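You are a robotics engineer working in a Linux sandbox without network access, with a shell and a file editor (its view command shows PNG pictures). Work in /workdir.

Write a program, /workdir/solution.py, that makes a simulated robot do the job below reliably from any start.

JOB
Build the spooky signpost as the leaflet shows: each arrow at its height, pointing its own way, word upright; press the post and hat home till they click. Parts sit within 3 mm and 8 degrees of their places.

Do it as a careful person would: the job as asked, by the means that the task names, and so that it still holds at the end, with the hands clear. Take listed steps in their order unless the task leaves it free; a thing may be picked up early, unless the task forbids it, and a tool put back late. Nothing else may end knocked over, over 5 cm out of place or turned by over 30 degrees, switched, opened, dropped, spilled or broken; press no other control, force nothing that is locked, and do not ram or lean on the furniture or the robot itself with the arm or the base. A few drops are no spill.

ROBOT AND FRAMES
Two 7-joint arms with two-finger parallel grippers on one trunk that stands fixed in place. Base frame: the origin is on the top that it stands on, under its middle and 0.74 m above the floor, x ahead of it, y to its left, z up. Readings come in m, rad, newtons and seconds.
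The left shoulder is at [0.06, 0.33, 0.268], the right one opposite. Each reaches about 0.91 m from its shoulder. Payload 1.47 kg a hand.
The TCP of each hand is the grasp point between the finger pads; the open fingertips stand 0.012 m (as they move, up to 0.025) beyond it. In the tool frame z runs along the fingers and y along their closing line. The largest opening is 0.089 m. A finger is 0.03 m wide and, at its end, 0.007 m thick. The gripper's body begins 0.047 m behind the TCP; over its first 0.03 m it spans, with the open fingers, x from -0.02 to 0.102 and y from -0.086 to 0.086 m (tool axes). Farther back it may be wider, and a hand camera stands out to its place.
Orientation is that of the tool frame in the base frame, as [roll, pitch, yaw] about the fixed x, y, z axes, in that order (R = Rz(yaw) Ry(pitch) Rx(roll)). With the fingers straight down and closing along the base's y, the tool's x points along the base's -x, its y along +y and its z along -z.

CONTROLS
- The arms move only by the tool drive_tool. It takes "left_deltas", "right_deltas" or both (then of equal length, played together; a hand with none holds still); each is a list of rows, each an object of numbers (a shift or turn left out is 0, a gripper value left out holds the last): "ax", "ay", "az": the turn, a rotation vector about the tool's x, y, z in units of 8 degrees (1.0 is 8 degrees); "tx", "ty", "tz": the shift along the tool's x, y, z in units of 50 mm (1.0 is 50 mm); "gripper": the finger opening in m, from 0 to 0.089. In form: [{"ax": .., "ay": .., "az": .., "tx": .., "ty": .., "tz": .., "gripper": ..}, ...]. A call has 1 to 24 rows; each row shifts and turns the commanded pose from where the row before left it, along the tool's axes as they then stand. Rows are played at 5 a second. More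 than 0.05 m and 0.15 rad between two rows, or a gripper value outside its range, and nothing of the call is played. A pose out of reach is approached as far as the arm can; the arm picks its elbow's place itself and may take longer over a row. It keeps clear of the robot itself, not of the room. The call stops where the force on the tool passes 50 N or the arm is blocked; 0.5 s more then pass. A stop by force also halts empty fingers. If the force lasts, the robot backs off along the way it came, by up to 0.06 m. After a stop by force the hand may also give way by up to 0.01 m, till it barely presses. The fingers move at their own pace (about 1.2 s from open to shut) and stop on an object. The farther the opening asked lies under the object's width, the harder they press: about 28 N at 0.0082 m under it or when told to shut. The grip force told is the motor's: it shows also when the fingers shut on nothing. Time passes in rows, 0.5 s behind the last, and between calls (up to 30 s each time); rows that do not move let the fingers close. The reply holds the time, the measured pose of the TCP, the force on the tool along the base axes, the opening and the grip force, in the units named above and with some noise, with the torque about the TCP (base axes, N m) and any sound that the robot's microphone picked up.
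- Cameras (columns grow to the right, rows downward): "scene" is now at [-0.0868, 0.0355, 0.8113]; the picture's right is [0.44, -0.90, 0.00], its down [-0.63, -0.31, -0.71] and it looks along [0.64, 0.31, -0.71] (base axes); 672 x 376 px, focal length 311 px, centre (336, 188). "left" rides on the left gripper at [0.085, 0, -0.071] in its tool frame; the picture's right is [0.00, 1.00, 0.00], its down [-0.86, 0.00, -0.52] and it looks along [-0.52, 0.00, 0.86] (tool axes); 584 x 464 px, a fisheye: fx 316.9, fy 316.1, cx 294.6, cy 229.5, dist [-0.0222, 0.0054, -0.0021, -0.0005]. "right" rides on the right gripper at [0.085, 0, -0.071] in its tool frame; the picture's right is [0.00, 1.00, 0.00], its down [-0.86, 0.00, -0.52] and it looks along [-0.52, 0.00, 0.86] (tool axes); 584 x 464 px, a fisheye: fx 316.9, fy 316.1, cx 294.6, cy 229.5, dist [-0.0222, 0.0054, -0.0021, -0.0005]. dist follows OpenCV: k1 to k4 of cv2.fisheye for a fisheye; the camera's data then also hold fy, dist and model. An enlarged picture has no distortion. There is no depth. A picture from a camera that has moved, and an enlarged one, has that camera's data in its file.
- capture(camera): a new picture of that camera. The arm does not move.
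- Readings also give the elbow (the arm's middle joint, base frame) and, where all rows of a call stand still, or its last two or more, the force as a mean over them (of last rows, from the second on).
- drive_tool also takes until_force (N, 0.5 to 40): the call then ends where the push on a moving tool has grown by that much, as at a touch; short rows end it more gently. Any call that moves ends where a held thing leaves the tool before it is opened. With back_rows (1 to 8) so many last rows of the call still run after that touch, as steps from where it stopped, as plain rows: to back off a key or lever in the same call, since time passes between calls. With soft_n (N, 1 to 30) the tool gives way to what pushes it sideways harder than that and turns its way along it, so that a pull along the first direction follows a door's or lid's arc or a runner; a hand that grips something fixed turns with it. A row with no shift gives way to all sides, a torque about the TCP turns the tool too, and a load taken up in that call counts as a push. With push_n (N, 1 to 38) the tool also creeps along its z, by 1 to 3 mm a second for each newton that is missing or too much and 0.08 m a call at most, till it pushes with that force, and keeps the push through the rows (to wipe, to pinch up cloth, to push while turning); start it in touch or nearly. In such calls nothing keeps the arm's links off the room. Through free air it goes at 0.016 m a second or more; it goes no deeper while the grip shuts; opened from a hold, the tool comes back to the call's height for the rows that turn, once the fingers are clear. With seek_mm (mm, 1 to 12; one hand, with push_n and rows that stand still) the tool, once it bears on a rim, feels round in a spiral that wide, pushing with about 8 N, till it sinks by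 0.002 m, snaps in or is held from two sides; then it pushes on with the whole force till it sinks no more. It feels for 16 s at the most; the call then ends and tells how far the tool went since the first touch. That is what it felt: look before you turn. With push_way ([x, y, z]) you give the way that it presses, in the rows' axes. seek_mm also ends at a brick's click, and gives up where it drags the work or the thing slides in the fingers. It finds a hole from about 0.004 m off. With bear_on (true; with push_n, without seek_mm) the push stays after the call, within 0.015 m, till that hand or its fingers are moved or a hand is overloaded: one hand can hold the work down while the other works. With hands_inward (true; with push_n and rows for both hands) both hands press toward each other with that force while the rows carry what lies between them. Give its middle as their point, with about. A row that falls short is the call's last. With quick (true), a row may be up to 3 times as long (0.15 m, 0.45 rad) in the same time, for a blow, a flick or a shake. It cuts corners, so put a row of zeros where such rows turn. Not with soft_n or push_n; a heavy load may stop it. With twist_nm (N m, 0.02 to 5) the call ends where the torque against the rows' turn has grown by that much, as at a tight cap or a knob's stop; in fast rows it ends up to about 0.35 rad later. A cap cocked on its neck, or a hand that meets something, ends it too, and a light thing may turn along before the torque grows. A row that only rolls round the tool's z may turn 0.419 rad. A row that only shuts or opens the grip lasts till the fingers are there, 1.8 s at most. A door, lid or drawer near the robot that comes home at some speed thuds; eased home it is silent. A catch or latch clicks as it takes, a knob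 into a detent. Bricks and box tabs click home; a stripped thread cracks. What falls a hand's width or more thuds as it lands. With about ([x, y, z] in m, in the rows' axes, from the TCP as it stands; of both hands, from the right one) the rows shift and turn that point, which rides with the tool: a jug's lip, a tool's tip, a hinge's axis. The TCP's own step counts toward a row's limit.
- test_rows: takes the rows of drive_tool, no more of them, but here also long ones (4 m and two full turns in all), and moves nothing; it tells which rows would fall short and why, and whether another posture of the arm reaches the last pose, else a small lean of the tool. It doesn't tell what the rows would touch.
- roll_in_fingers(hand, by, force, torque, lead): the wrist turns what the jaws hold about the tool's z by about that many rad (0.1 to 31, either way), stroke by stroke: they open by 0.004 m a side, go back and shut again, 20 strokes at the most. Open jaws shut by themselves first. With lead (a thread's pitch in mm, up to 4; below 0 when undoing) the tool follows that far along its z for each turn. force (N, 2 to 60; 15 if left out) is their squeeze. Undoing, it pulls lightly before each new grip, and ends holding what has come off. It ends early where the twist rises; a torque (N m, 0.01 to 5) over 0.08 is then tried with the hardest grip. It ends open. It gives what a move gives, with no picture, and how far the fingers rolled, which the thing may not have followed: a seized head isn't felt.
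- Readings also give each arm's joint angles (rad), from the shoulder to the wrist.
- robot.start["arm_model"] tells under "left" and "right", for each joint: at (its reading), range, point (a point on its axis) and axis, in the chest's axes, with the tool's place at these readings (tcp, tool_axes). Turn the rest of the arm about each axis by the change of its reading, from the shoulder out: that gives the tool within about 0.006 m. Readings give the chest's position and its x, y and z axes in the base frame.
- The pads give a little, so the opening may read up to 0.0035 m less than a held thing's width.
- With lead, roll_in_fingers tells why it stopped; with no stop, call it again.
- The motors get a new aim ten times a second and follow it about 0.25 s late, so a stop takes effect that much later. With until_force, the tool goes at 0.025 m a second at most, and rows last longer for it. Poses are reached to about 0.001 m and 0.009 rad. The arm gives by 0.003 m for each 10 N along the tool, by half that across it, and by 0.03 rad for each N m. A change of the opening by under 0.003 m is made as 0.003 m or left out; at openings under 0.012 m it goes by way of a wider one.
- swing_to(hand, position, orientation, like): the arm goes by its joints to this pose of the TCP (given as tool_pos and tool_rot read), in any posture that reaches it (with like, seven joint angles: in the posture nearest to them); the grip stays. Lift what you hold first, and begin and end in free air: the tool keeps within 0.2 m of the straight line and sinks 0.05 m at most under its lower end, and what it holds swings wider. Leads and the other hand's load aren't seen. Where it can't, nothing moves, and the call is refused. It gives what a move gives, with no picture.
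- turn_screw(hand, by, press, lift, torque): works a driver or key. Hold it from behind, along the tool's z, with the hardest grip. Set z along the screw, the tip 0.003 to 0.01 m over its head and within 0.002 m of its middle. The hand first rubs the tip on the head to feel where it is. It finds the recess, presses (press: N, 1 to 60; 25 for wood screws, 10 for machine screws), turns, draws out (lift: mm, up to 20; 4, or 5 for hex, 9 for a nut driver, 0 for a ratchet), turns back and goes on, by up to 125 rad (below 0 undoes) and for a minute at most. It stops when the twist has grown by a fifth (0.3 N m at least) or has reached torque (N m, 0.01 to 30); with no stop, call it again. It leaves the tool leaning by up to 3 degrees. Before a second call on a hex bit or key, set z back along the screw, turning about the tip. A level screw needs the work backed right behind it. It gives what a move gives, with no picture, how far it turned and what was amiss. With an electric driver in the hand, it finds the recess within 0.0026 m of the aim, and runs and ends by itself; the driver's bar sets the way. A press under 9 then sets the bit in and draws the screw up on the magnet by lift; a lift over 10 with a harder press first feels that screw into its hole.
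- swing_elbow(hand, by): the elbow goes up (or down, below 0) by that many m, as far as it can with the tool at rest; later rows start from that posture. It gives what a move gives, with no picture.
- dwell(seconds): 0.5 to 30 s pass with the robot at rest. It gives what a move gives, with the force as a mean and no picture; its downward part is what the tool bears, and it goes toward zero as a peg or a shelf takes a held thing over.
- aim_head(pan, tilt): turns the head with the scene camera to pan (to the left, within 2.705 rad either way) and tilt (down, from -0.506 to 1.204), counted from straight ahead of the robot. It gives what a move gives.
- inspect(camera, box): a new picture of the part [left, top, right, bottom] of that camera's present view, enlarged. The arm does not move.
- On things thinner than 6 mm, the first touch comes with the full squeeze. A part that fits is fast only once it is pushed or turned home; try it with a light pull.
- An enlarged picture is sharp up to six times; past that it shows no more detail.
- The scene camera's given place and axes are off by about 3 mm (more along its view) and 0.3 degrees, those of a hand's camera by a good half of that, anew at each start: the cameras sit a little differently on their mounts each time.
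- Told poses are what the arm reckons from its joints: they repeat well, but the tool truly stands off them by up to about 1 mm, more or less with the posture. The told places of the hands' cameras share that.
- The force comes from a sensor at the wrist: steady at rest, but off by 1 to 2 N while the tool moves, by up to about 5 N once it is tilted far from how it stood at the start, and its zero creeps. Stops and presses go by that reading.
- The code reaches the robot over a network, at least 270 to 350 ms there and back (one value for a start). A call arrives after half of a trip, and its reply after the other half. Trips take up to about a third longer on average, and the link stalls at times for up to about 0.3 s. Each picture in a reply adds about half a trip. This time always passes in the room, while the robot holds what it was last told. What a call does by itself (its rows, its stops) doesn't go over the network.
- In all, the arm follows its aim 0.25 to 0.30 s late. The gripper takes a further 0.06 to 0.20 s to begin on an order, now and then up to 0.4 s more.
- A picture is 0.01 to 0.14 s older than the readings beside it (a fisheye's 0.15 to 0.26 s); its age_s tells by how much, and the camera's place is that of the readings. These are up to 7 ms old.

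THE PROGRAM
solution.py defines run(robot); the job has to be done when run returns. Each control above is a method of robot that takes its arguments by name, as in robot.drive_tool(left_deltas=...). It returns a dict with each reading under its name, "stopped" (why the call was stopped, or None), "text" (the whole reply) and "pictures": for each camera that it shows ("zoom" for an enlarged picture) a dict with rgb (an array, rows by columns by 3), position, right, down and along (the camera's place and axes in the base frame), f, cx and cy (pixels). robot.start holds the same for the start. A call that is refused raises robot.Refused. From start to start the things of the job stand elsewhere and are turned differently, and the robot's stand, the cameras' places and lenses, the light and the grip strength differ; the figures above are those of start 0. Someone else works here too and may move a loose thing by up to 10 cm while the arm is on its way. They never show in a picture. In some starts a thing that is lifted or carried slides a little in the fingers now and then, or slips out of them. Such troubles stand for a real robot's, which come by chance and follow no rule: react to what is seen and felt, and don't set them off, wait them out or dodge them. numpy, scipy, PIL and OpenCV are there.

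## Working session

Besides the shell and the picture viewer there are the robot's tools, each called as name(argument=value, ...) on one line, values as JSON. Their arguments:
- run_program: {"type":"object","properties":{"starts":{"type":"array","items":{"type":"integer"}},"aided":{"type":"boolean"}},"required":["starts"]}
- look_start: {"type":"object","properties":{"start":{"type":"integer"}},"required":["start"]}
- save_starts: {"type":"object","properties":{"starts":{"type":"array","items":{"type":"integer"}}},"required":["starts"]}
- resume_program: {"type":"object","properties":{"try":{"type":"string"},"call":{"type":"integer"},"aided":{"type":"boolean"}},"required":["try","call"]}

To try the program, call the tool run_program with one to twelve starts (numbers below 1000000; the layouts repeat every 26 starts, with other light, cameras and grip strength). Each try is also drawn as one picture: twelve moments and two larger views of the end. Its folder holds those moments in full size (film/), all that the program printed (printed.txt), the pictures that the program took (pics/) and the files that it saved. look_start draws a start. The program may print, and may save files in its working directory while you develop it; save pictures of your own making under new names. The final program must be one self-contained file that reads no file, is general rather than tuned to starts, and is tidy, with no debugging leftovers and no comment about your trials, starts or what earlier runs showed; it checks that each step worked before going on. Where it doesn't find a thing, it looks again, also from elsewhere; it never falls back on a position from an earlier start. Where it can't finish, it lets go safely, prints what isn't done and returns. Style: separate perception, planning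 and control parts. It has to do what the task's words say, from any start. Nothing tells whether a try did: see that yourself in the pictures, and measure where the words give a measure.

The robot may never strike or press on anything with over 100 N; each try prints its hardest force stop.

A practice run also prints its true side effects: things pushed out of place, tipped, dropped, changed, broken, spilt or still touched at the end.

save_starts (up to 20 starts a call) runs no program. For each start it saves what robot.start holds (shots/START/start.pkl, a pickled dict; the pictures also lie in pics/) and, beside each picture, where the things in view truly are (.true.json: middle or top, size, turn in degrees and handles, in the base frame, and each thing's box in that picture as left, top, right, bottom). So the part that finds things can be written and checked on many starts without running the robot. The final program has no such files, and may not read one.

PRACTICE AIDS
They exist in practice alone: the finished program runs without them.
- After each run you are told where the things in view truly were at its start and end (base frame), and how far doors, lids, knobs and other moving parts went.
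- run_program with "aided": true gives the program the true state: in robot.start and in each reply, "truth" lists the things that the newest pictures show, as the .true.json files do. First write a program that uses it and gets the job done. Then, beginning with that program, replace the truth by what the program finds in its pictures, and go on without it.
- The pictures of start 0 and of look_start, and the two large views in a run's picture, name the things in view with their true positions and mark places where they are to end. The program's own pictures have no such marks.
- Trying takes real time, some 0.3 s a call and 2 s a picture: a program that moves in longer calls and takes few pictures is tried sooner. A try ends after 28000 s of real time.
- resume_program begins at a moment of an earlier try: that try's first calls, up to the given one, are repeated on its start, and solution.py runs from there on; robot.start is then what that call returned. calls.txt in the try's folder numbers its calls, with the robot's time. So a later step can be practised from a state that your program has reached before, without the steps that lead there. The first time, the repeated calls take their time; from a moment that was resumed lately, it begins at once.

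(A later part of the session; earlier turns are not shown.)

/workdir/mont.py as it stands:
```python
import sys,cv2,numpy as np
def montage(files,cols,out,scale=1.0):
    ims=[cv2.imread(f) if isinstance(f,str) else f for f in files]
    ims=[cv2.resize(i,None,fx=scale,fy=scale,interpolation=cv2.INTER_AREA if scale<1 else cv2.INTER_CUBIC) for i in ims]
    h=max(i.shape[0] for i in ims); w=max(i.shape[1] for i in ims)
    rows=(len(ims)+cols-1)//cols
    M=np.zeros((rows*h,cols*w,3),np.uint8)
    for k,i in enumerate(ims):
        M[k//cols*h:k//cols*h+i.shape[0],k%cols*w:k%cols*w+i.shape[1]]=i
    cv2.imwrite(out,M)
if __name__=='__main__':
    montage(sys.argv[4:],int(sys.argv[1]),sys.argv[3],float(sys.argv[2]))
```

View /workdir/v/l1.png

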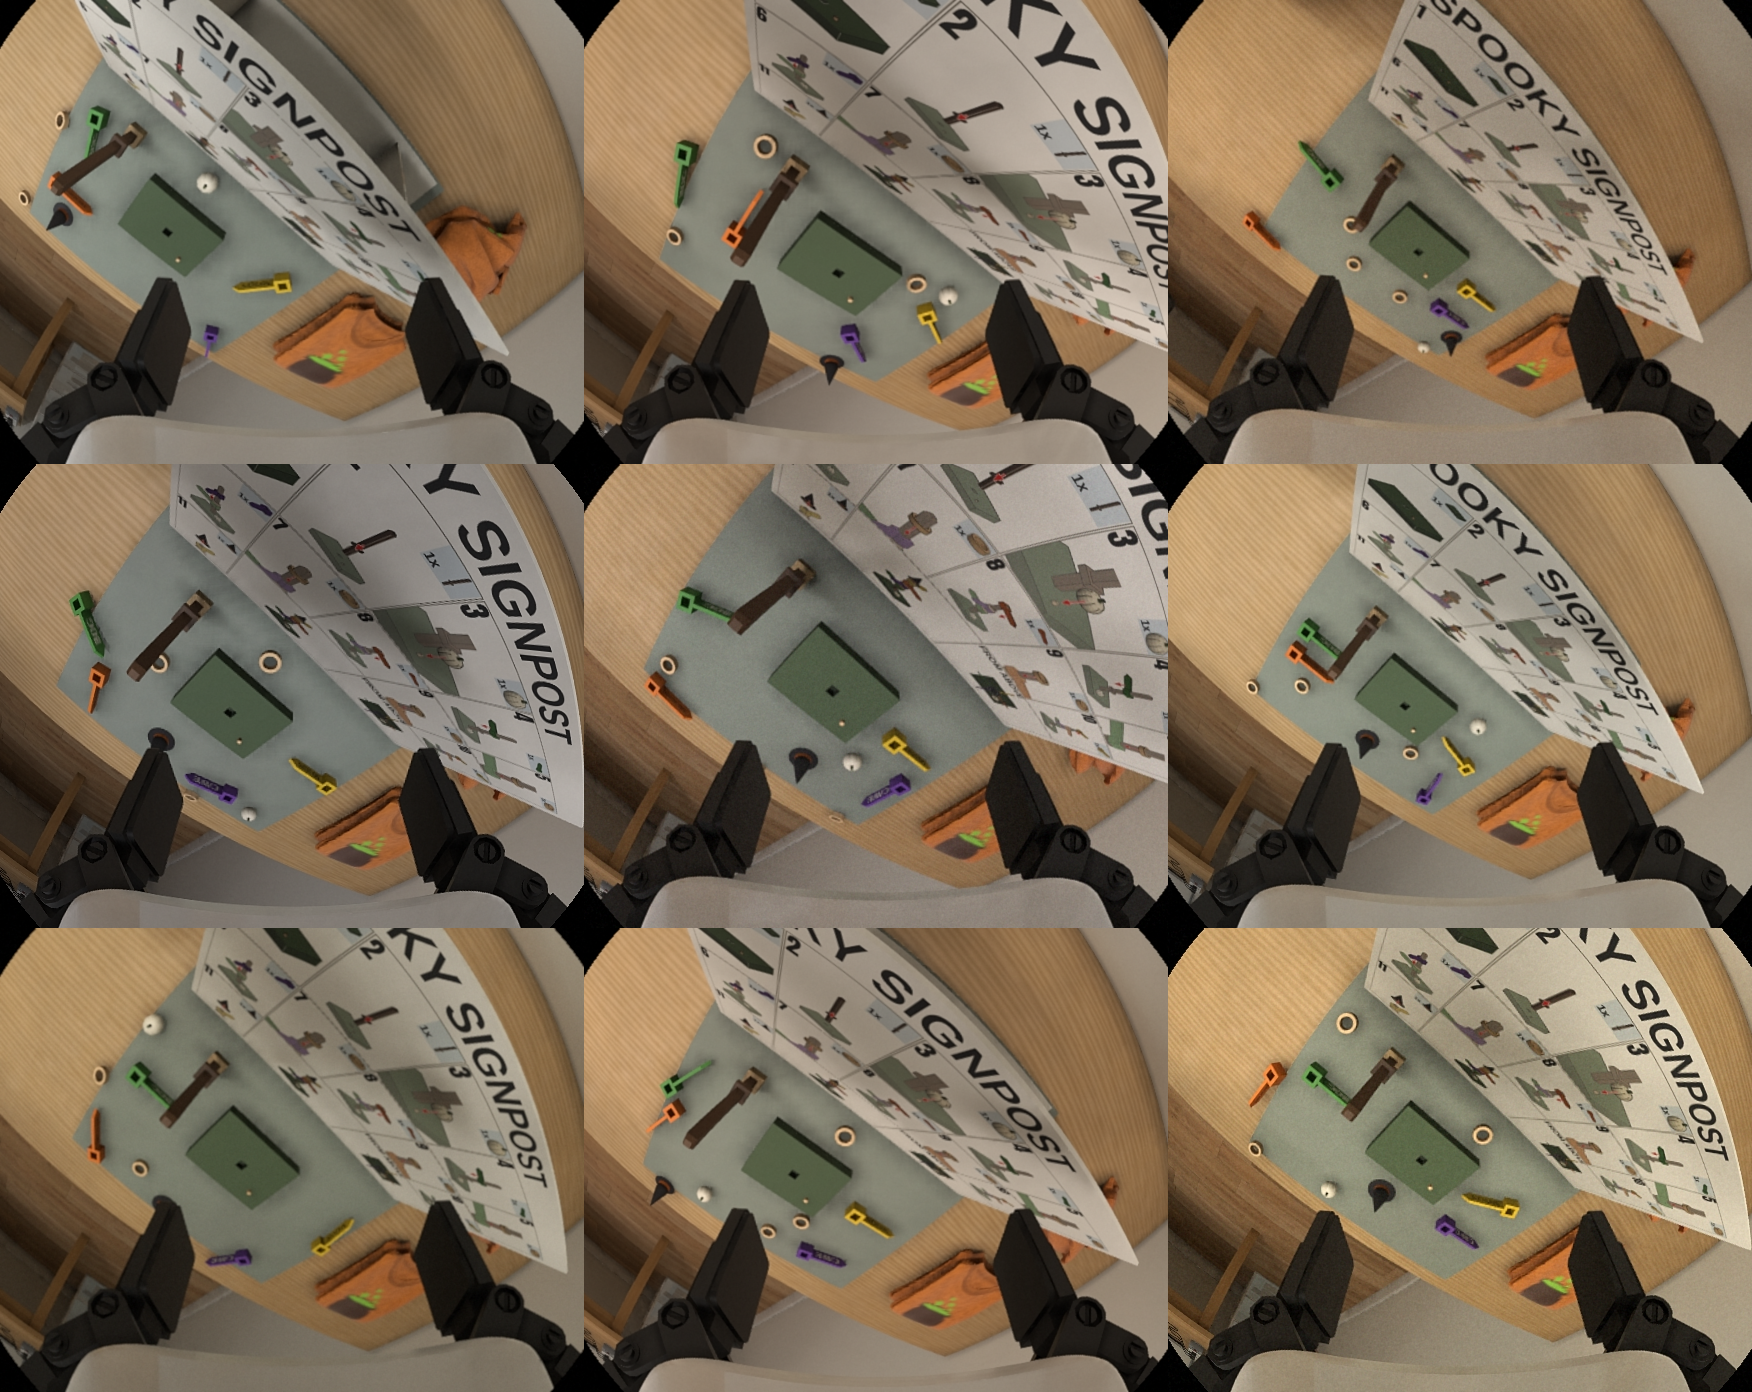

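View /workdir/v/s1.png

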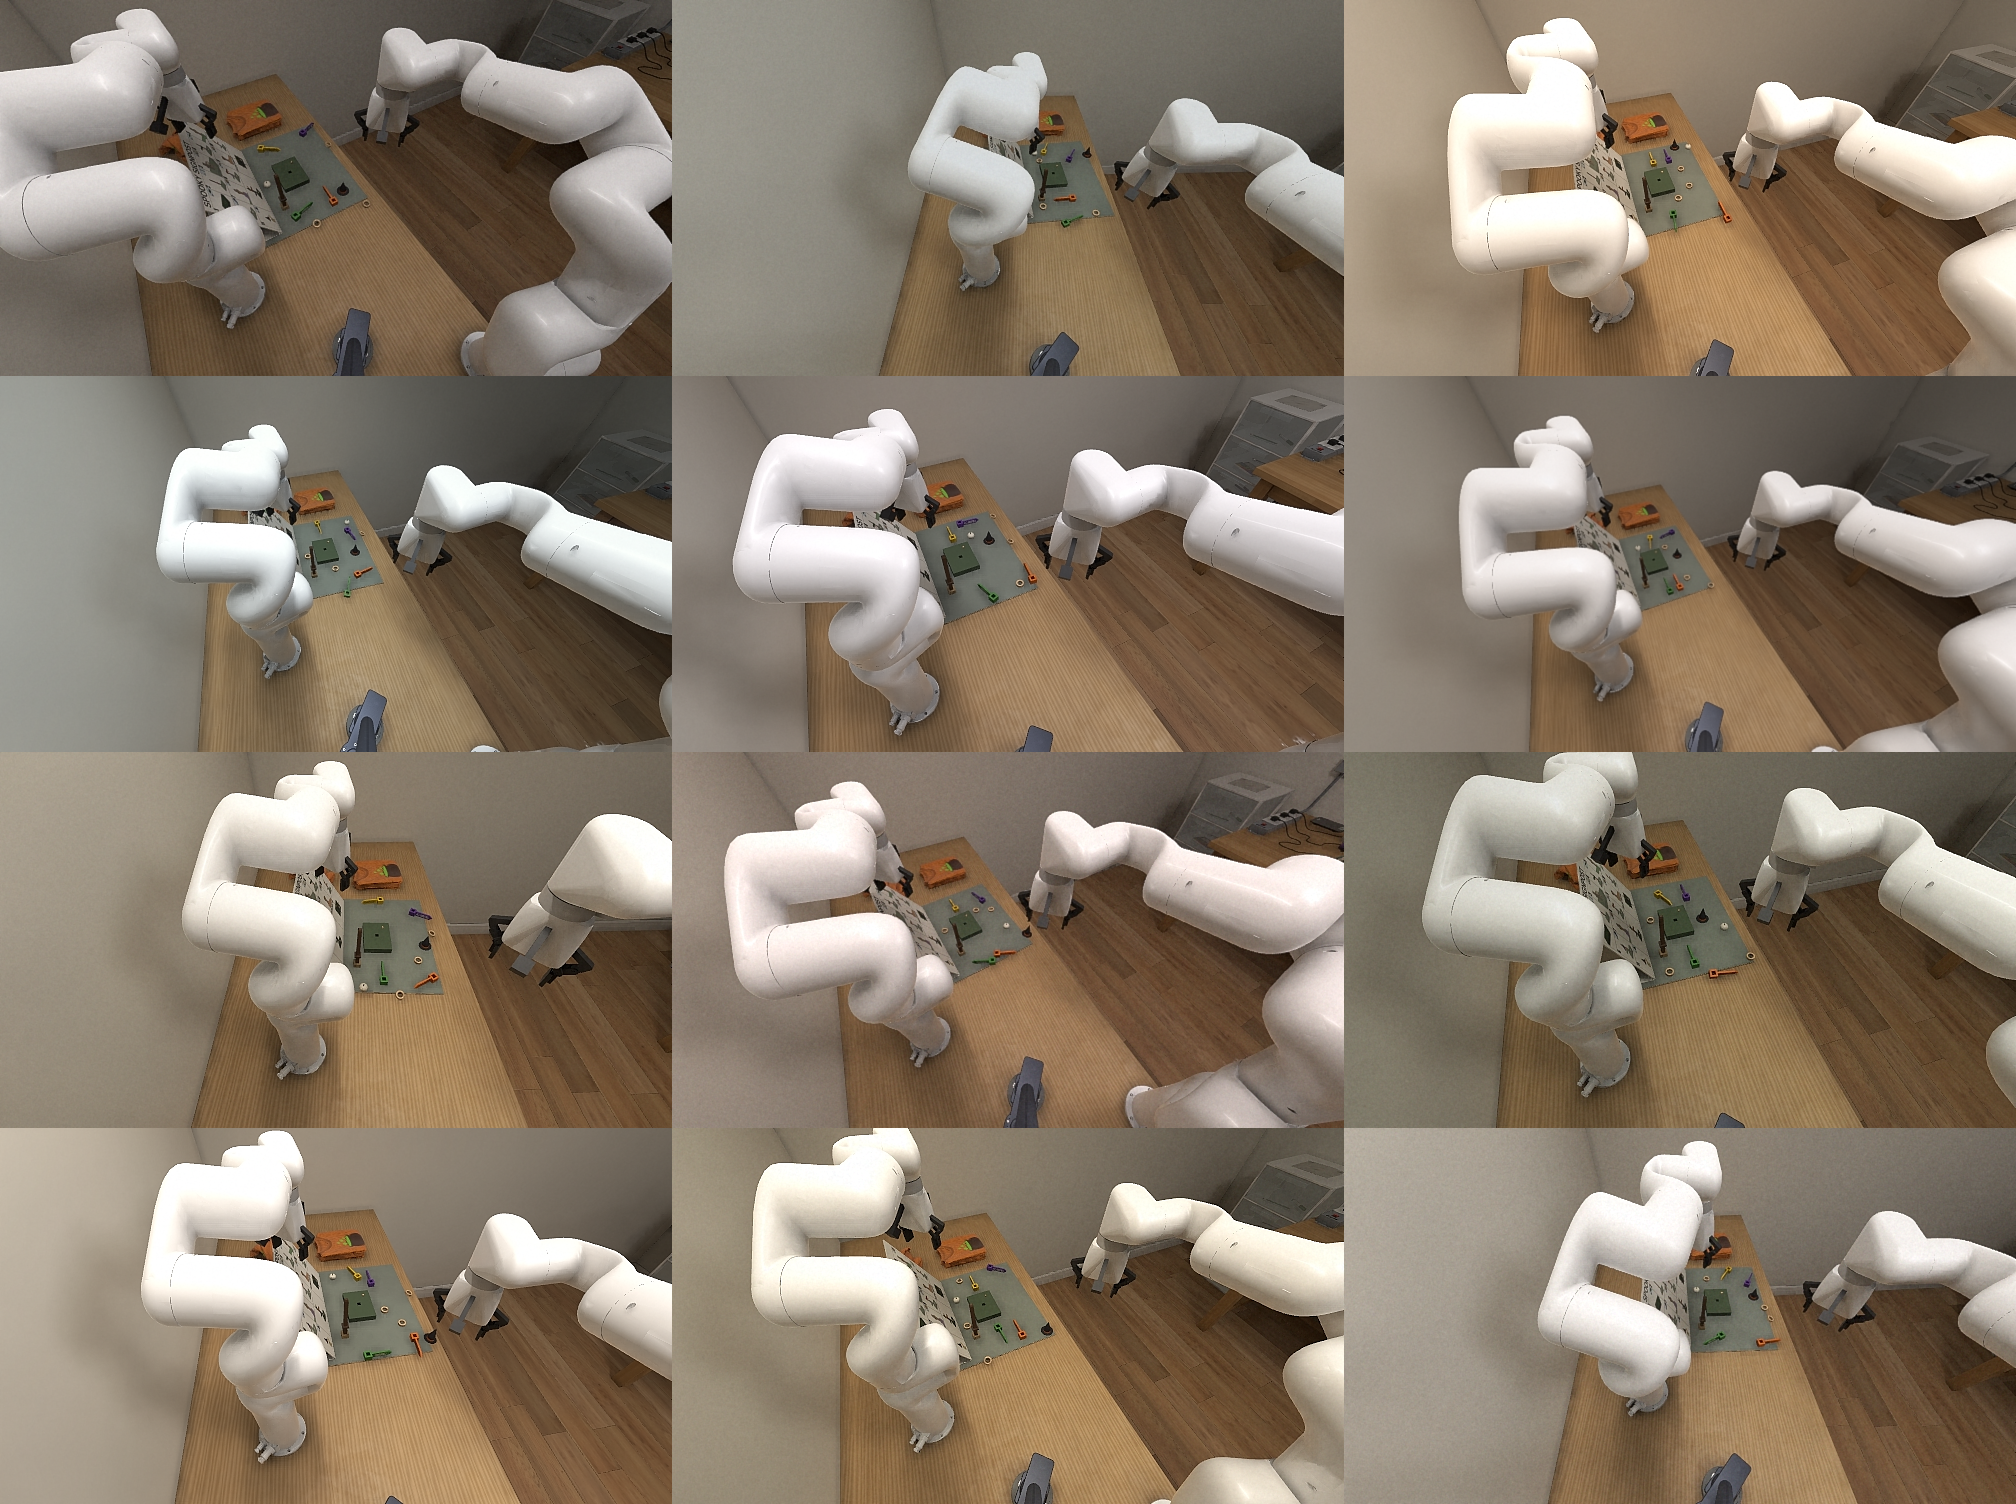

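```bash
cd /workdir; cat > lib0.py <<'E'
import numpy as np, pickle, math
from scipy.spatial.transform import Rotation as Rot
def rpy(r): return Rot.from_euler('xyz',r).as_matrix()
def down(yaw):
    """tool z down, tool x along heading yaw"""
    c,s=math.cos(yaw),math.sin(yaw)
    return np.array([[c,s,0],[s,-c,0],[0,0,-1.]])
class Arm:
    def __init__(s,robot,hand,last=None):
        s.r=robot;s.h=hand;s.last=last or robot.start
    @property
    def p(s): return np.array(s.last[s.h+'_tool_pos'])
    @property
    def R(s): return rpy(s.last[s.h+'_tool_rot'])
    def rows(s,p,R,step=0.04,ang=0.13,grip=None,p0=None,R0=None):
        p0=s.p if p0 is None else p0;R0=s.R if R0 is None else R0
        p=np.array(p,float)
        rv=Rot.from_matrix(R0.T@R).as_rotvec()
        n=max(1,int(math.ceil(max(np.linalg.norm(p-p0)/step,np.linalg.norm(rv)/ang))))
        out=[]
        for i in range(n):
            Ri=R0@Rot.from_rotvec(rv*i/n).as_matrix()
            t=Ri.T@(p-p0)/n/0.05; a=rv/n/math.radians(8)
            d=dict(tx=t[0],ty=t[1],tz=t[2],ax=a[0],ay=a[1],az=a[2])
            d={k:float(v) for k,v in d.items()}
            if grip is not None:d['gripper']=grip
            out.append(d)
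        return out
    def drive(s,rows,**k):
        s.last=s.r.drive_tool(**{s.h+'_deltas':rows},**k);return s.last
    def go(s,p,R=None,step=0.04,grip=None,**k):
        R=s.R if R is None else R
        rows=s.rows(p,R,step=step,grip=grip)
        for i in range(0,len(rows),24):
            r=s.drive(rows[i:i+24],**k)
            if r['stopped']: print('STOP',r['stopped']);break
        print('go',np.round(p,4),'err',np.round((s.p-p)*1000,1),np.round(np.degrees(Rot.from_matrix(R.T@s.R).as_rotvec()),2),'F',r[s.h+'_force'],'w',r[s.h+'_grip_width'],'q',r[s.h+'_joint angles'],'t',r['time'])
        return r
E
cat lib0.py > solution.py; cat >> solution.py <<'E'
def run(robot):
    T={t['name']:t for t in robot.start['truth']} if isinstance(robot.start['truth'],list) else robot.start['truth']
    print(robot.start['truth'])
    b=T['signpost base'];yaw=math.radians(b['yaw']);o=np.array(b['centre'][:2]+[0])
    K=Rot.from_euler('z',yaw).as_matrix()
    W=lambda *q:o+K@np.array(q)
    L=Arm(robot,'left')
    R=down(yaw-math.pi/2)
    L.go(W(0,0,0.36),L.R)
    r=L.go(W(0,0,0.36),R)
    print(r['text'],r.keys(),r['pictures'].keys())
    Rt=R@Rot.from_euler('y',-0.4).as_matrix()
    L.go(W(0,0.05,0.3),Rt)
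    robot.capture(camera='left')
    for u in (-0.13,0,0.13):
        L.go(W(u,0.07,0.26),Rt)
        r=robot.capture(camera='left')
        for box in ([170,30,420,230],[170,170,420,370]):
            r=robot.inspect(camera='left',box=box)
            print({k:(v if k!='rgb' else v.shape) for k,v in r['pictures']['zoom'].items()})
    print(r['text'])
E
```

```text
(no output)
```

run_program(starts=[0], aided=true)

```text
start 0: the program ran to its end; ended at 17 s after 16 calls; force stops 0; side effects: none; picture: runs/004_start0/film.png
truly, at the start (base frame, m): signpost base middle [0.545, 0.42, 0.021], turned 50.0 degrees; ghost pumpkin middle [0.59, 0.287, 0.019], turned 106.0 degrees; arrow sign middle [0.409, 0.293, 0.016], turned 49.0 degrees; spacer ring middle [0.59, 0.179, 0.011], turned -32.0 degrees; arrow sign middle [0.698, 0.487, 0.016], turned 50.0 degrees; spacer ring middle [0.486, 0.164, 0.009], turned -60.0 degrees; arrow sign middle [0.508, 0.242, 0.016], turned 106.0 degrees; spacer ring middle [0.618, 0.384, 0.011], turned 126.0 degrees; arrow sign middle [0.683, 0.587, 0.016], turned 155.0 degrees; square post middle [0.41, 0.376, 0.095], turned 50.0 degrees; witch hat middle [0.709, 0.321, 0.032], turned -93.0 degrees; spooky signpost leaflet middle [0.377, 0.561, 0.139], turned 50.0 degrees; spooky signpost kit board middle [0.499, 0.459, 0.011], turned 50.0 degrees
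truly, at the end (base frame, m): signpost base middle [0.545, 0.42, 0.021], turned 50.0 degrees; ghost pumpkin middle [0.59, 0.287, 0.019], turned 106.0 degrees; arrow sign middle [0.409, 0.293, 0.016], turned 49.0 degrees; spacer ring middle [0.59, 0.179, 0.011], turned -32.0 degrees; arrow sign middle [0.698, 0.487, 0.016], turned 50.0 degrees; spacer ring middle [0.486, 0.164, 0.009], turned -60.0 degrees; arrow sign middle [0.508, 0.242, 0.016], turned 106.0 degrees; spacer ring middle [0.618, 0.384, 0.011], turned 126.0 degrees; arrow sign middle [0.683, 0.587, 0.016], turned 155.0 degrees; square post middle [0.41, 0.376, 0.095], turned 50.0 degrees; witch hat middle [0.709, 0.321, 0.032], turned -93.0 degrees; spooky signpost leaflet middle [0.377, 0.561, 0.139], turned 50.0 degrees; spooky signpost kit board middle [0.499, 0.459, 0.011], turned 50.0 degrees
h, approached as far as the arm can', 'right_tool_pos', 'right_tool_rot', 'right_force', 'right_moment', 'right_grip_width', 'right_grip_force', 'right_joint angles', 'right_elbow', "left joints allow a turn about the tool's z of", 'chest position', 'chest axes', 'head pan, tilt', 'truth', 'pictures']) dict_keys([])
go [0.5067 0.4521 0.3   ] err [ 38.  -32.7  57.8] [16.75 17.98 85.52] F [0.3, 0.2, 0.0] w 0.0889 q [0.473, 1.51, -2.52, 1.463, 1.599, 2.52, 3.06] t 8.4
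go [0.4078 0.3654 0.26  ] err [136.9  53.9  97.9] [16.75 17.98 85.52] F [0.2, -0.1, -0.1] w 0.0889 q [0.473, 1.51, -2.52, 1.463, 1.597, 2.52, 3.06] t 10.0
{'position': array([0.4954, 0.351 , 0.4287]), 'right': array([-0.8023,  0.5969,  0.0102]), 'down': array([0.5154, 0.6839, 0.5165]), 'along': array([ 0.3013,  0.4196, -0.8563]), 'f': 588.3, 'cx': 290.8, 'cy': 525.0, 'age_s': 0.221, 'rgb': (584, 584, 3)}
{'position': array([0.4954, 0.351 , 0.4287]), 'right': array([-0.8023,  0.5969,  0.0102]), 'down': array([0.5153, 0.6839, 0.5165]), 'along': array([ 0.3013,  0.4196, -0.8563]), 'f': 644.9, 'cx': 290.8, 'cy': 192.5, 'age_s': 0.219, 'rgb': (584, 584, 3)}
go [0.4914 0.465  0.26  ] err [ 53.3 -45.7  97.9] [16.75 17.98 85.52] F [0.3, 0.0, -0.1] w 0.0889 q [0.473, 1.51, -2.52, 1.463, 1.599, 2.52, 3.06] t 12.6
{'position': array([0.4954, 0.351 , 0.4287]), 'right': array([-0.8023,  0.5968,  0.0102]), 'down': array([0.5153, 0.6839, 0.5165]), 'along': array([ 0.3013,  0.4196, -0.8563]), 'f': 588.3, 'cx': 290.8, 'cy': 525.0, 'age_s': 0.215, 'rgb': (584, 584, 3)}
{'position': array([0.4954, 0.351 , 0.4287]), 'right': array([-0.8023,  0.5968,  0.0102]), 'down': array([0.5153, 0.6839, 0.5165]), 'along': array([ 0.3013,  0.4196, -0.8563]), 'f': 644.9, 'cx': 290.8, 'cy': 192.5, 'age_s': 0.229, 'rgb': (584, 584, 3)}
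go [0.5749 0.5646 0.26  ] err [ -30.2 -145.3   97.9] [16.75 17.98 85.52] F [0.3, 0.1, -0.2] w 0.0889 q [0.473, 1.51, -2.52, 1.463, 1.599, 2.52, 3.06] t 15.5
{'position': array([0.4954, 0.351 , 0.4288]), 'right': array([-0.8023,  0.5969,  0.0102]), 'down': array([0.5153, 0.6839, 0.5165]), 'along': array([ 0.3013,  0.4196, -0.8563]), 'f': 588.3, 'cx': 290.8, 'cy': 525.0, 'age_s': 0.232, 'rgb': (584, 584, 3)}
{'position': array([0.4954, 0.351 , 0.4288]), 'right': array([-0.8023,  0.5969,  0.0102]), 'down': array([0.5153, 0.6839, 0.5165]), 'along': array([ 0.3013,  0.4196, -0.8563]), 'f': 644.9, 'cx': 290.8, 'cy': 192.5, 'age_s': 0.213, 'rgb': (584, 584, 3)}
2.04 times; it has an f, cx and cy of its own
```

```bash
cd /workdir; cut -c1-1500 runs/004_start0/printed.txt | head -50; cat runs/004_start0/calls.txt | cut -c1-300; ls -R runs/004_start0
```

```text
[{'name': 'signpost base', 'centre': [0.545, 0.42, 0.021], 'size': [0.132, 0.098, 0.029], 'yaw': 50.0, 'tilt': 0, 'foot_top_z': [0.006, 0.035]}, {'name': 'ghost pumpkin', 'centre': [0.59, 0.287, 0.019], 'size': [0.028, 0.028, 0.025], 'yaw': 106.0, 'tilt': 0, 'foot_top_z': [0.006, 0.031]}, {'name': 'arrow sign', 'centre': [0.409, 0.293, 0.016], 'size': [0.092, 0.024, 0.02], 'yaw': 49.0, 'tilt': 0, 'foot_top_z': [0.006, 0.026]}, {'name': 'spacer ring', 'centre': [0.59, 0.179, 0.011], 'size': [0.027, 0.027, 0.01], 'yaw': -32.0, 'tilt': 0, 'foot_top_z': [0.006, 0.016]}, {'name': 'arrow sign', 'centre': [0.698, 0.487, 0.016], 'size': [0.092, 0.024, 0.02], 'yaw': 50.0, 'tilt': 0, 'foot_top_z': [0.006, 0.026]}, {'name': 'spacer ring', 'centre': [0.486, 0.164, 0.009], 'size': [0.027, 0.027, 0.01], 'yaw': -60.0, 'tilt': 21, 'foot_top_z': [-0.002, 0.02]}, {'name': 'arrow sign', 'centre': [0.508, 0.242, 0.016], 'size': [0.092, 0.024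, 0.02], 'yaw': 106.0, 'tilt': 0, 'foot_top_z': [0.006, 0.026]}, {'name': 'spacer ring', 'centre': [0.618, 0.384, 0.011], 'size': [0.027, 0.027, 0.01], 'yaw': 126.0, 'tilt': 0, 'foot_top_z': [0.006, 0.016]}, {'name': 'arrow sign', 'centre': [0.683, 0.587, 0.016], 'size': [0.092, 0.024, 0.02], 'yaw': 155.0, 'tilt': 0, 'foot_top_z': [0.006, 0.026]}, {'name': 'square post', 'centre': [0.41, 0.376, 0.095], 'size': [0.022, 0.022, 0.178], 'yaw': 50.0, 'tilt': 0, 'foot_top_z': [0.006, 0.184]}, {'name': 'witch hat', 'centre': [0.709, 0.321, 0.032], 'size': [0.046, 0.
go [0.545 0.42  0.36 ] err [-0.4 -0.3 -0.1] [0. 0. 0.] F [0.0, 0.0, -0.3] w 0.0889 q [-0.991, 0.084, 0.852, 1.595, -0.065, 1.491, 3.004] t 2.3
go [0.545 0.42  0.36 ] err [-0.5 -1.1  0.6] [ 0.23 -0.39 86.79] F [0.2, 0.2, -0.2] w 0.0889 q [0.552, 1.45, -2.431, 1.473, 1.497, 2.428, 3.058] t 6.5
time: 6.5
left_tool_pos: [0.5445, 0.4189, 0.3606]
left_tool_rot: [3.14, 0.007, -2.213]
left_force: [0.2, 0.2, -0.2]
left_moment: [-0.04, 0.0, 0.0]
left_grip_width: 0.0889
left_grip_force: 0.0
left_joint angles: [0.552, 1.45, -2.431, 1.473, 1.497, 2.428, 3.058]
left_elbow: [0.3221, 0.209, 0.3431]
left hand out of reach, approached as far as the arm can: row 8 (row 8: joint 7 at its end (1 is at the shoulder); short by 0.0 m and 0.105 rad)
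right_tool_pos: [0.4622, 0.0271, 0.2709]
right_tool_rot: [3.14, 0.002, -3.142]
right_force: [0.0, 0.0, -0.1]
right_moment: [0.0, 0.0, 0.0]
right_grip_width: 0.0889
right_grip_force: 0.2
right_joint angles: [0.567, 0.208, 0.178, 1.663, -0.038, 1.271, -2.388]
right_elbow: [0.1488, -0.262, 0.544]
left joints allow a turn about the tool's z of: [6.283, 0.0]
chest position: [0.0001, 0.0001, 0.2679]
chest axes: [[1.0, -0.0002, 0.0], [0.0002, 1.0, 0.0], [0.0, 0.0, 1.0]]
head pan, tilt: [0.452, 0.784] dict_keys(['stopped', 'text', 'time', 'left_tool_pos', 'left_tool_rot', 'left_force', 'left_moment', 'left_grip_width', 'left_grip_force', 'left_joint angles', 'left_elbow', 'left hand out of reach, approached as far as the arm can', 'right_tool_pos', 'right_tool_rot', 'right_force', 'right_moment', 'right_grip_width', 'right_grip_force', 'right_joint angles', 'right_elbow', "left joints allow a turn about the tool's z of", 'chest position', 'chest axes', 'head pan, tilt', 'truth', 'pictures']) dict_keys([])
go [0.5067 0.4521 0.3   ] err [ 38.  -32.7  57.8] [16.75 17.98 85.52] F [0.3, 0.2, 0.0] w 0.0889 q [0.473, 1.51, -2.52, 1.463, 1.599, 2.52, 3.06] t 8.4
go [0.4078 0.3654 0.26  ] err [136.9  53.9  97.9] [16.75 17.98 85.52] F [0.2, -0.1, -0.1] w 0.0889 q [0.473, 1.51, -2.52, 1.463, 1.597, 2.52, 3.06] t 10.0
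{'position': array([0.4954, 0.351 , 0.4287]), 'right': array([-0.8023,  0.5969,  0.0102]), 'down': array([0.5154, 0.6839, 0.5165]), 'along': array([ 0.3013,  0.4196, -0.8563]), 'f': 588.3, 'cx': 290.8, 'cy': 525.0, 'age_s': 0.221, 'rgb': (584, 584, 3)}
{'position': array([0.4954, 0.351 , 0.4287]), 'right': array([-0.8023,  0.5969,  0.0102]), 'down': array([0.5153, 0.6839, 0.5165]), 'along': array([ 0.3013,  0.4196, -0.8563]), 'f': 644.9, 'cx': 290.8, 'cy': 192.5, 'age_s': 0.219, 'rgb': (584, 584, 3)}
go [0.4914 0.465  0.26  ] err [ 53.3 -45.7  97.9] [16.75 17.98 85.52] F [0.3, 0.0, -0.1] w 0.0889 q [0.473, 1.51, -2.52, 1.463, 1.599, 2.52, 3.06] t 12.6
{'position': array([0.4954, 0.351 , 0.4287]), 'right': array([-0.8023,  0.5968,  0.0102]), 'down': array([0.5153, 0.6839, 0.5165]), 'along': array([ 0.3013,  0.4196, -0.8563]), 'f': 588.3, 'cx': 290.8, 'cy': 525.0, 'age_s': 0.215, 'rgb': (584, 584, 3)}
{'position': array([0.4954, 0.351 , 0.4287]), 'right': array([-0.8023,  0.5968,  0.0102]), 'down': array([0.5153, 0.6839, 0.5165]), 'along': array([ 0.3013,  0.4196, -0.8563]), 'f': 644.9, 'cx': 290.8, 'cy': 192.5, 'age_s': 0.229, 'rgb': (584, 584, 3)}
go [0.5749 0.5646 0.26  ] err [ -30.2 -145.3   97.9] [16.75 17.98 85.52] F [0.3, 0.1, -0.2] w 0.0889 q [0.473, 1.51, -2.52, 1.463, 1.599, 2.52, 3.06] t 15.5
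{'position': array([0.4954, 0.351 , 0.4288]), 'right': array([-0.8023,  0.5969,  0.0102]), 'down': array([0.5153, 0.6839, 0.5165]), 'along': array([ 0.3013,  0.4196, -0.8563]), 'f': 588.3, 'cx': 290.8, 'cy': 525.0, 'age_s': 0.232, 'rgb': (584, 584, 3)}
{'position': array([0.4954, 0.351 , 0.4288]), 'right': array([-0.8023,  0.5969,  0.0102]), 'down': array([0.5153, 0.6839, 0.5165]), 'along': array([ 0.3013,  0.4196, -0.8563]), 'f': 644.9, 'cx': 290.8, 'cy': 192.5, 'age_s': 0.213, 'rgb': (584, 584, 3)}
2.04 times; it has an f, cx and cy of its own
1 2.3 s drive_tool
2 6.5 s drive_tool
3 8.4 s drive_tool
4 8.8 s capture
5 10.0 s drive_tool
6 10.3 s capture
7 10.8 s inspect
8 11.4 s inspect
9 12.6 s drive_tool
10 13.2 s capture
11 13.6 s inspect
12 14.2 s inspect
13 15.5 s drive_tool
14 15.8 s capture
15 16.3 s inspect
16 16.9 s inspect
runs/004_start0:
calls.txt
film
film.png
pics
printed.txt
solution.py

runs/004_start0/film:
00_0s.png
01_0s.png
02_6s.png
03_6s.png
04_6s.png
05_6s.png
06_13s.png
07_13s.png
08_13s.png
09_13s.png
10_17s.png
11_17s.png

runs/004_start0/pics:
000_left.json
000_left.png
000_right.json
000_right.png
000_scene.json
000_scene.png
005_left.json
005_left.png
007_left.json
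007_left.png
008_zoom.json
008_zoom.png
009_zoom.json
009_zoom.png
012_left.json
012_left.png
013_zoom.json
013_zoom.png
014_zoom.json
014_zoom.png
016_left.json
016_left.png
017_zoom.json
017_zoom.png
018_zoom.json
018_zoom.png
```

View /workdir/runs/004_start0/film.png

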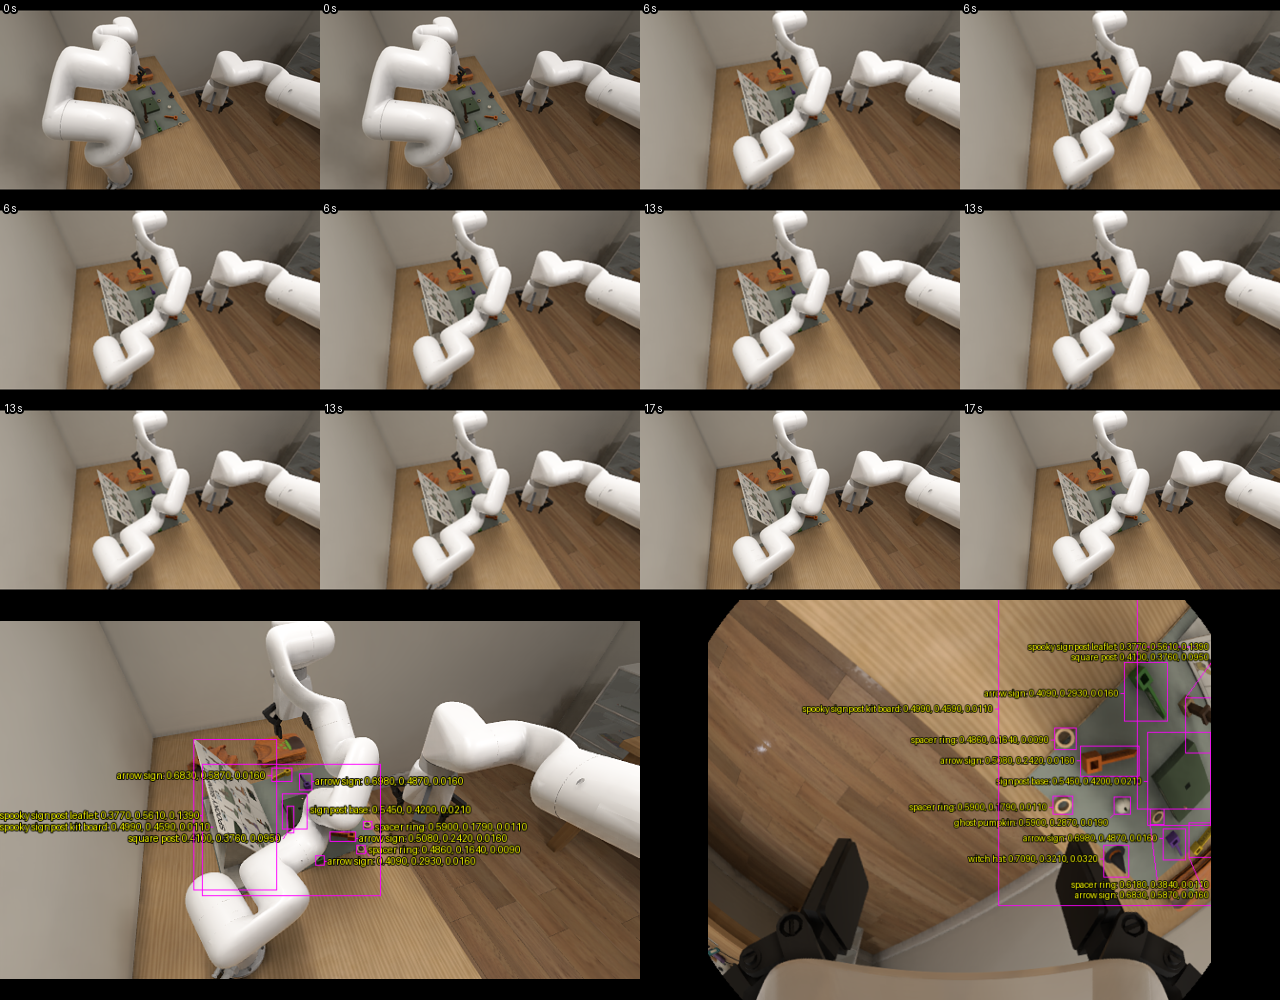

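```bash
cd /workdir; cat >> lib0.py <<'E'
    def heading(s):
        """tool x heading, unwrapped about the arm's heading"""
        R=s.R;p=s.p
        a=math.atan2(p[1]-(0.33 if s.h=='left' else -0.33),p[0]-0.06)
        y=math.atan2(R[1,0],R[0,0]);q=s.last[s.h+'_joint angles'][6]
        return y+2*math.pi*round((a+q-y)/(2*math.pi))
    def roll_to(s,yaw):
        d=yaw-s.heading();n=max(1,int(math.ceil(abs(d)/0.4)))
        r=s.drive([dict(az=-d/n/math.radians(8))]*n)
        print('roll',r['stopped'],r[s.h+'_tool_rot'],r[s.h+'_joint angles'],r['time'])
E
cat lib0.py > solution.py; cat >> solution.py <<'E'
def run(robot):
    T={t['name']:t for t in robot.start['truth']}
    b=T['signpost base'];yaw=math.radians(b['yaw']);o=np.array(b['centre'][:2]+[0])
    K=Rot.from_euler('z',yaw).as_matrix()
    W=lambda *q:o+K@np.array(q)
    L=Arm(robot,'left')
    R=down(yaw-math.pi/2)
    L.go(L.p*[1,1,0]+[0,0,0.36],L.R)
    L.roll_to(yaw-math.pi/2)
    r=L.go(W(0,0,0.36),R)
    robot.capture(camera='left')
    Rt=R@Rot.from_euler('y',-0.4).as_matrix()
    L.go(W(0,0.05,0.3),Rt)
    robot.capture(camera='left')
    for u in (-0.13,0,0.13):
        L.go(W(u,0.07,0.26),Rt)
        r=robot.capture(camera='left')
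        for box in ([170,30,420,230],[170,170,420,370]):
            r=robot.inspect(camera='left',box=box)
    print(r['text'])
E
```

```text
(no output)
```

run_program(starts=[0], aided=true)

```text
start 0: the program ran to its end; ended at 20 s after 18 calls; force stops 0; side effects: none; picture: runs/005_start0/film.png
truly, at the start (base frame, m): signpost base middle [0.545, 0.42, 0.021], turned 50.0 degrees; ghost pumpkin middle [0.59, 0.287, 0.019], turned 106.0 degrees; arrow sign middle [0.409, 0.293, 0.016], turned 49.0 degrees; spacer ring middle [0.59, 0.179, 0.011], turned -32.0 degrees; arrow sign middle [0.698, 0.487, 0.016], turned 50.0 degrees; spacer ring middle [0.486, 0.164, 0.009], turned -60.0 degrees; arrow sign middle [0.508, 0.242, 0.016], turned 106.0 degrees; spacer ring middle [0.618, 0.384, 0.011], turned 126.0 degrees; arrow sign middle [0.683, 0.587, 0.016], turned 155.0 degrees; square post middle [0.41, 0.376, 0.095], turned 50.0 degrees; witch hat middle [0.709, 0.321, 0.032], turned -93.0 degrees; spooky signpost leaflet middle [0.377, 0.561, 0.139], turned 50.0 degrees; spooky signpost kit board middle [0.499, 0.459, 0.011], turned 50.0 degrees
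truly, at the end (base frame, m): signpost base middle [0.545, 0.42, 0.021], turned 50.0 degrees; ghost pumpkin middle [0.59, 0.287, 0.019], turned 106.0 degrees; arrow sign middle [0.409, 0.293, 0.016], turned 49.0 degrees; spacer ring middle [0.59, 0.179, 0.011], turned -32.0 degrees; arrow sign middle [0.698, 0.487, 0.016], turned 50.0 degrees; spacer ring middle [0.486, 0.164, 0.009], turned -60.0 degrees; arrow sign middle [0.508, 0.242, 0.016], turned 106.0 degrees; spacer ring middle [0.618, 0.384, 0.011], turned 126.0 degrees; arrow sign middle [0.683, 0.587, 0.016], turned 155.0 degrees; square post middle [0.41, 0.376, 0.095], turned 50.0 degrees; witch hat middle [0.709, 0.321, 0.032], turned -93.0 degrees; spooky signpost leaflet middle [0.377, 0.561, 0.139], turned 50.0 degrees; spooky signpost kit board middle [0.499, 0.459, 0.011], turned 50.0 degrees; folded orange t-shirt middle [0.832, 0.684, 0.031], turned 46.0 degrees; folded orange t-shirt middle [0.823, 0.688, 0.01], turned 44.0 degrees; orange t-shirt middle [0.625, 0.879, 0.028], its own corners (two of the hem, then the upper outer ends) [[0.656, 0.822, 0.002], [0.698, 0.904, 0.002], [0.696, 0.944, 0.001], [0.598, 0.79, 0.001]], the middle of its top edge [0.569, 0.965, 0.002], 20% lying open
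go [0.4046 0.4341 0.36  ] err [-0.5 -0.4 -0.3] [0. 0. 0.] F [-0.2, 0.0, -0.4] w 0.0889 q [-1.026, -0.487, 0.55, 2.044, 0.248, 1.522, 2.597] t 0.9
roll None [-3.138, 0.0, -0.705] [-0.279, -0.396, -0.009, 2.051, -0.005, 1.484, -0.991] 3.9
go [0.545 0.42  0.36 ] err [-0.7  2.3  0.9] [-0.03 -0.17 -0.52] F [-0.2, -0.1, -0.2] w 0.0889 q [-0.232, 0.059, 0.047, 1.59, -0.005, 1.494, -0.874] t 6.3
go [0.5067 0.4521 0.3   ] err [ 0.6 -0.2 -1.2] [-0.18  0.23  0.47] F [-0.1, -0.3, -0.2] w 0.0889 q [-0.173, 0.168, 0.065, 1.628, -0.291, 1.628, -0.789] t 9.3
go [0.4078 0.3654 0.26  ] err [ 0.3 -1.  -0.8] [ 0.33 -0.06 -0.38] F [0.0, 0.4, 0.0] w 0.0889 q [-0.087, -0.168, 0.143, 2.117, -0.22, 1.515, -0.595] t 11.7
go [0.4914 0.465  0.26  ] err [ 0.3  0.9 -0.7] [-0.23 -0.29  0.2 ] F [0.0, -0.4, -0.4] w 0.0889 q [-0.183, 0.133, 0.038, 1.785, -0.302, 1.506, -0.782] t 15.0
go [0.5749 0.5646 0.26  ] err [ 0.2 -0.6  0.8] [-0.14  0.52 -0.11] F [0.1, -0.1, 0.0] w 0.0889 q [-0.305, 0.504, 0.026, 1.269, -0.333, 1.595, -0.946] t 18.2
2.04 times; it has an f, cx and cy of its own
```

```bash
cd /workdir; ls runs/005_start0/pics; python3 mont.py 3 1 v/a.png $(ls runs/005_start0/pics/*left.png | tail -5); python3 mont.py 3 1 v/b.png $(ls runs/005_start0/pics/*zoom.png | sed -n '1p;3p;5p') $(ls runs/005_start0/pics/*zoom.png | sed -n '2p;4p;6p')
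```

```text
000_left.json
000_left.png
000_right.json
000_right.png
000_scene.json
000_scene.png
005_left.json
005_left.png
007_left.json
007_left.png
010_left.json
010_left.png
011_zoom.json
011_zoom.png
012_zoom.json
012_zoom.png
014_left.json
014_left.png
015_zoom.json
015_zoom.png
016_zoom.json
016_zoom.png
019_left.json
019_left.png
020_zoom.json
020_zoom.png
021_zoom.json
021_zoom.png
```

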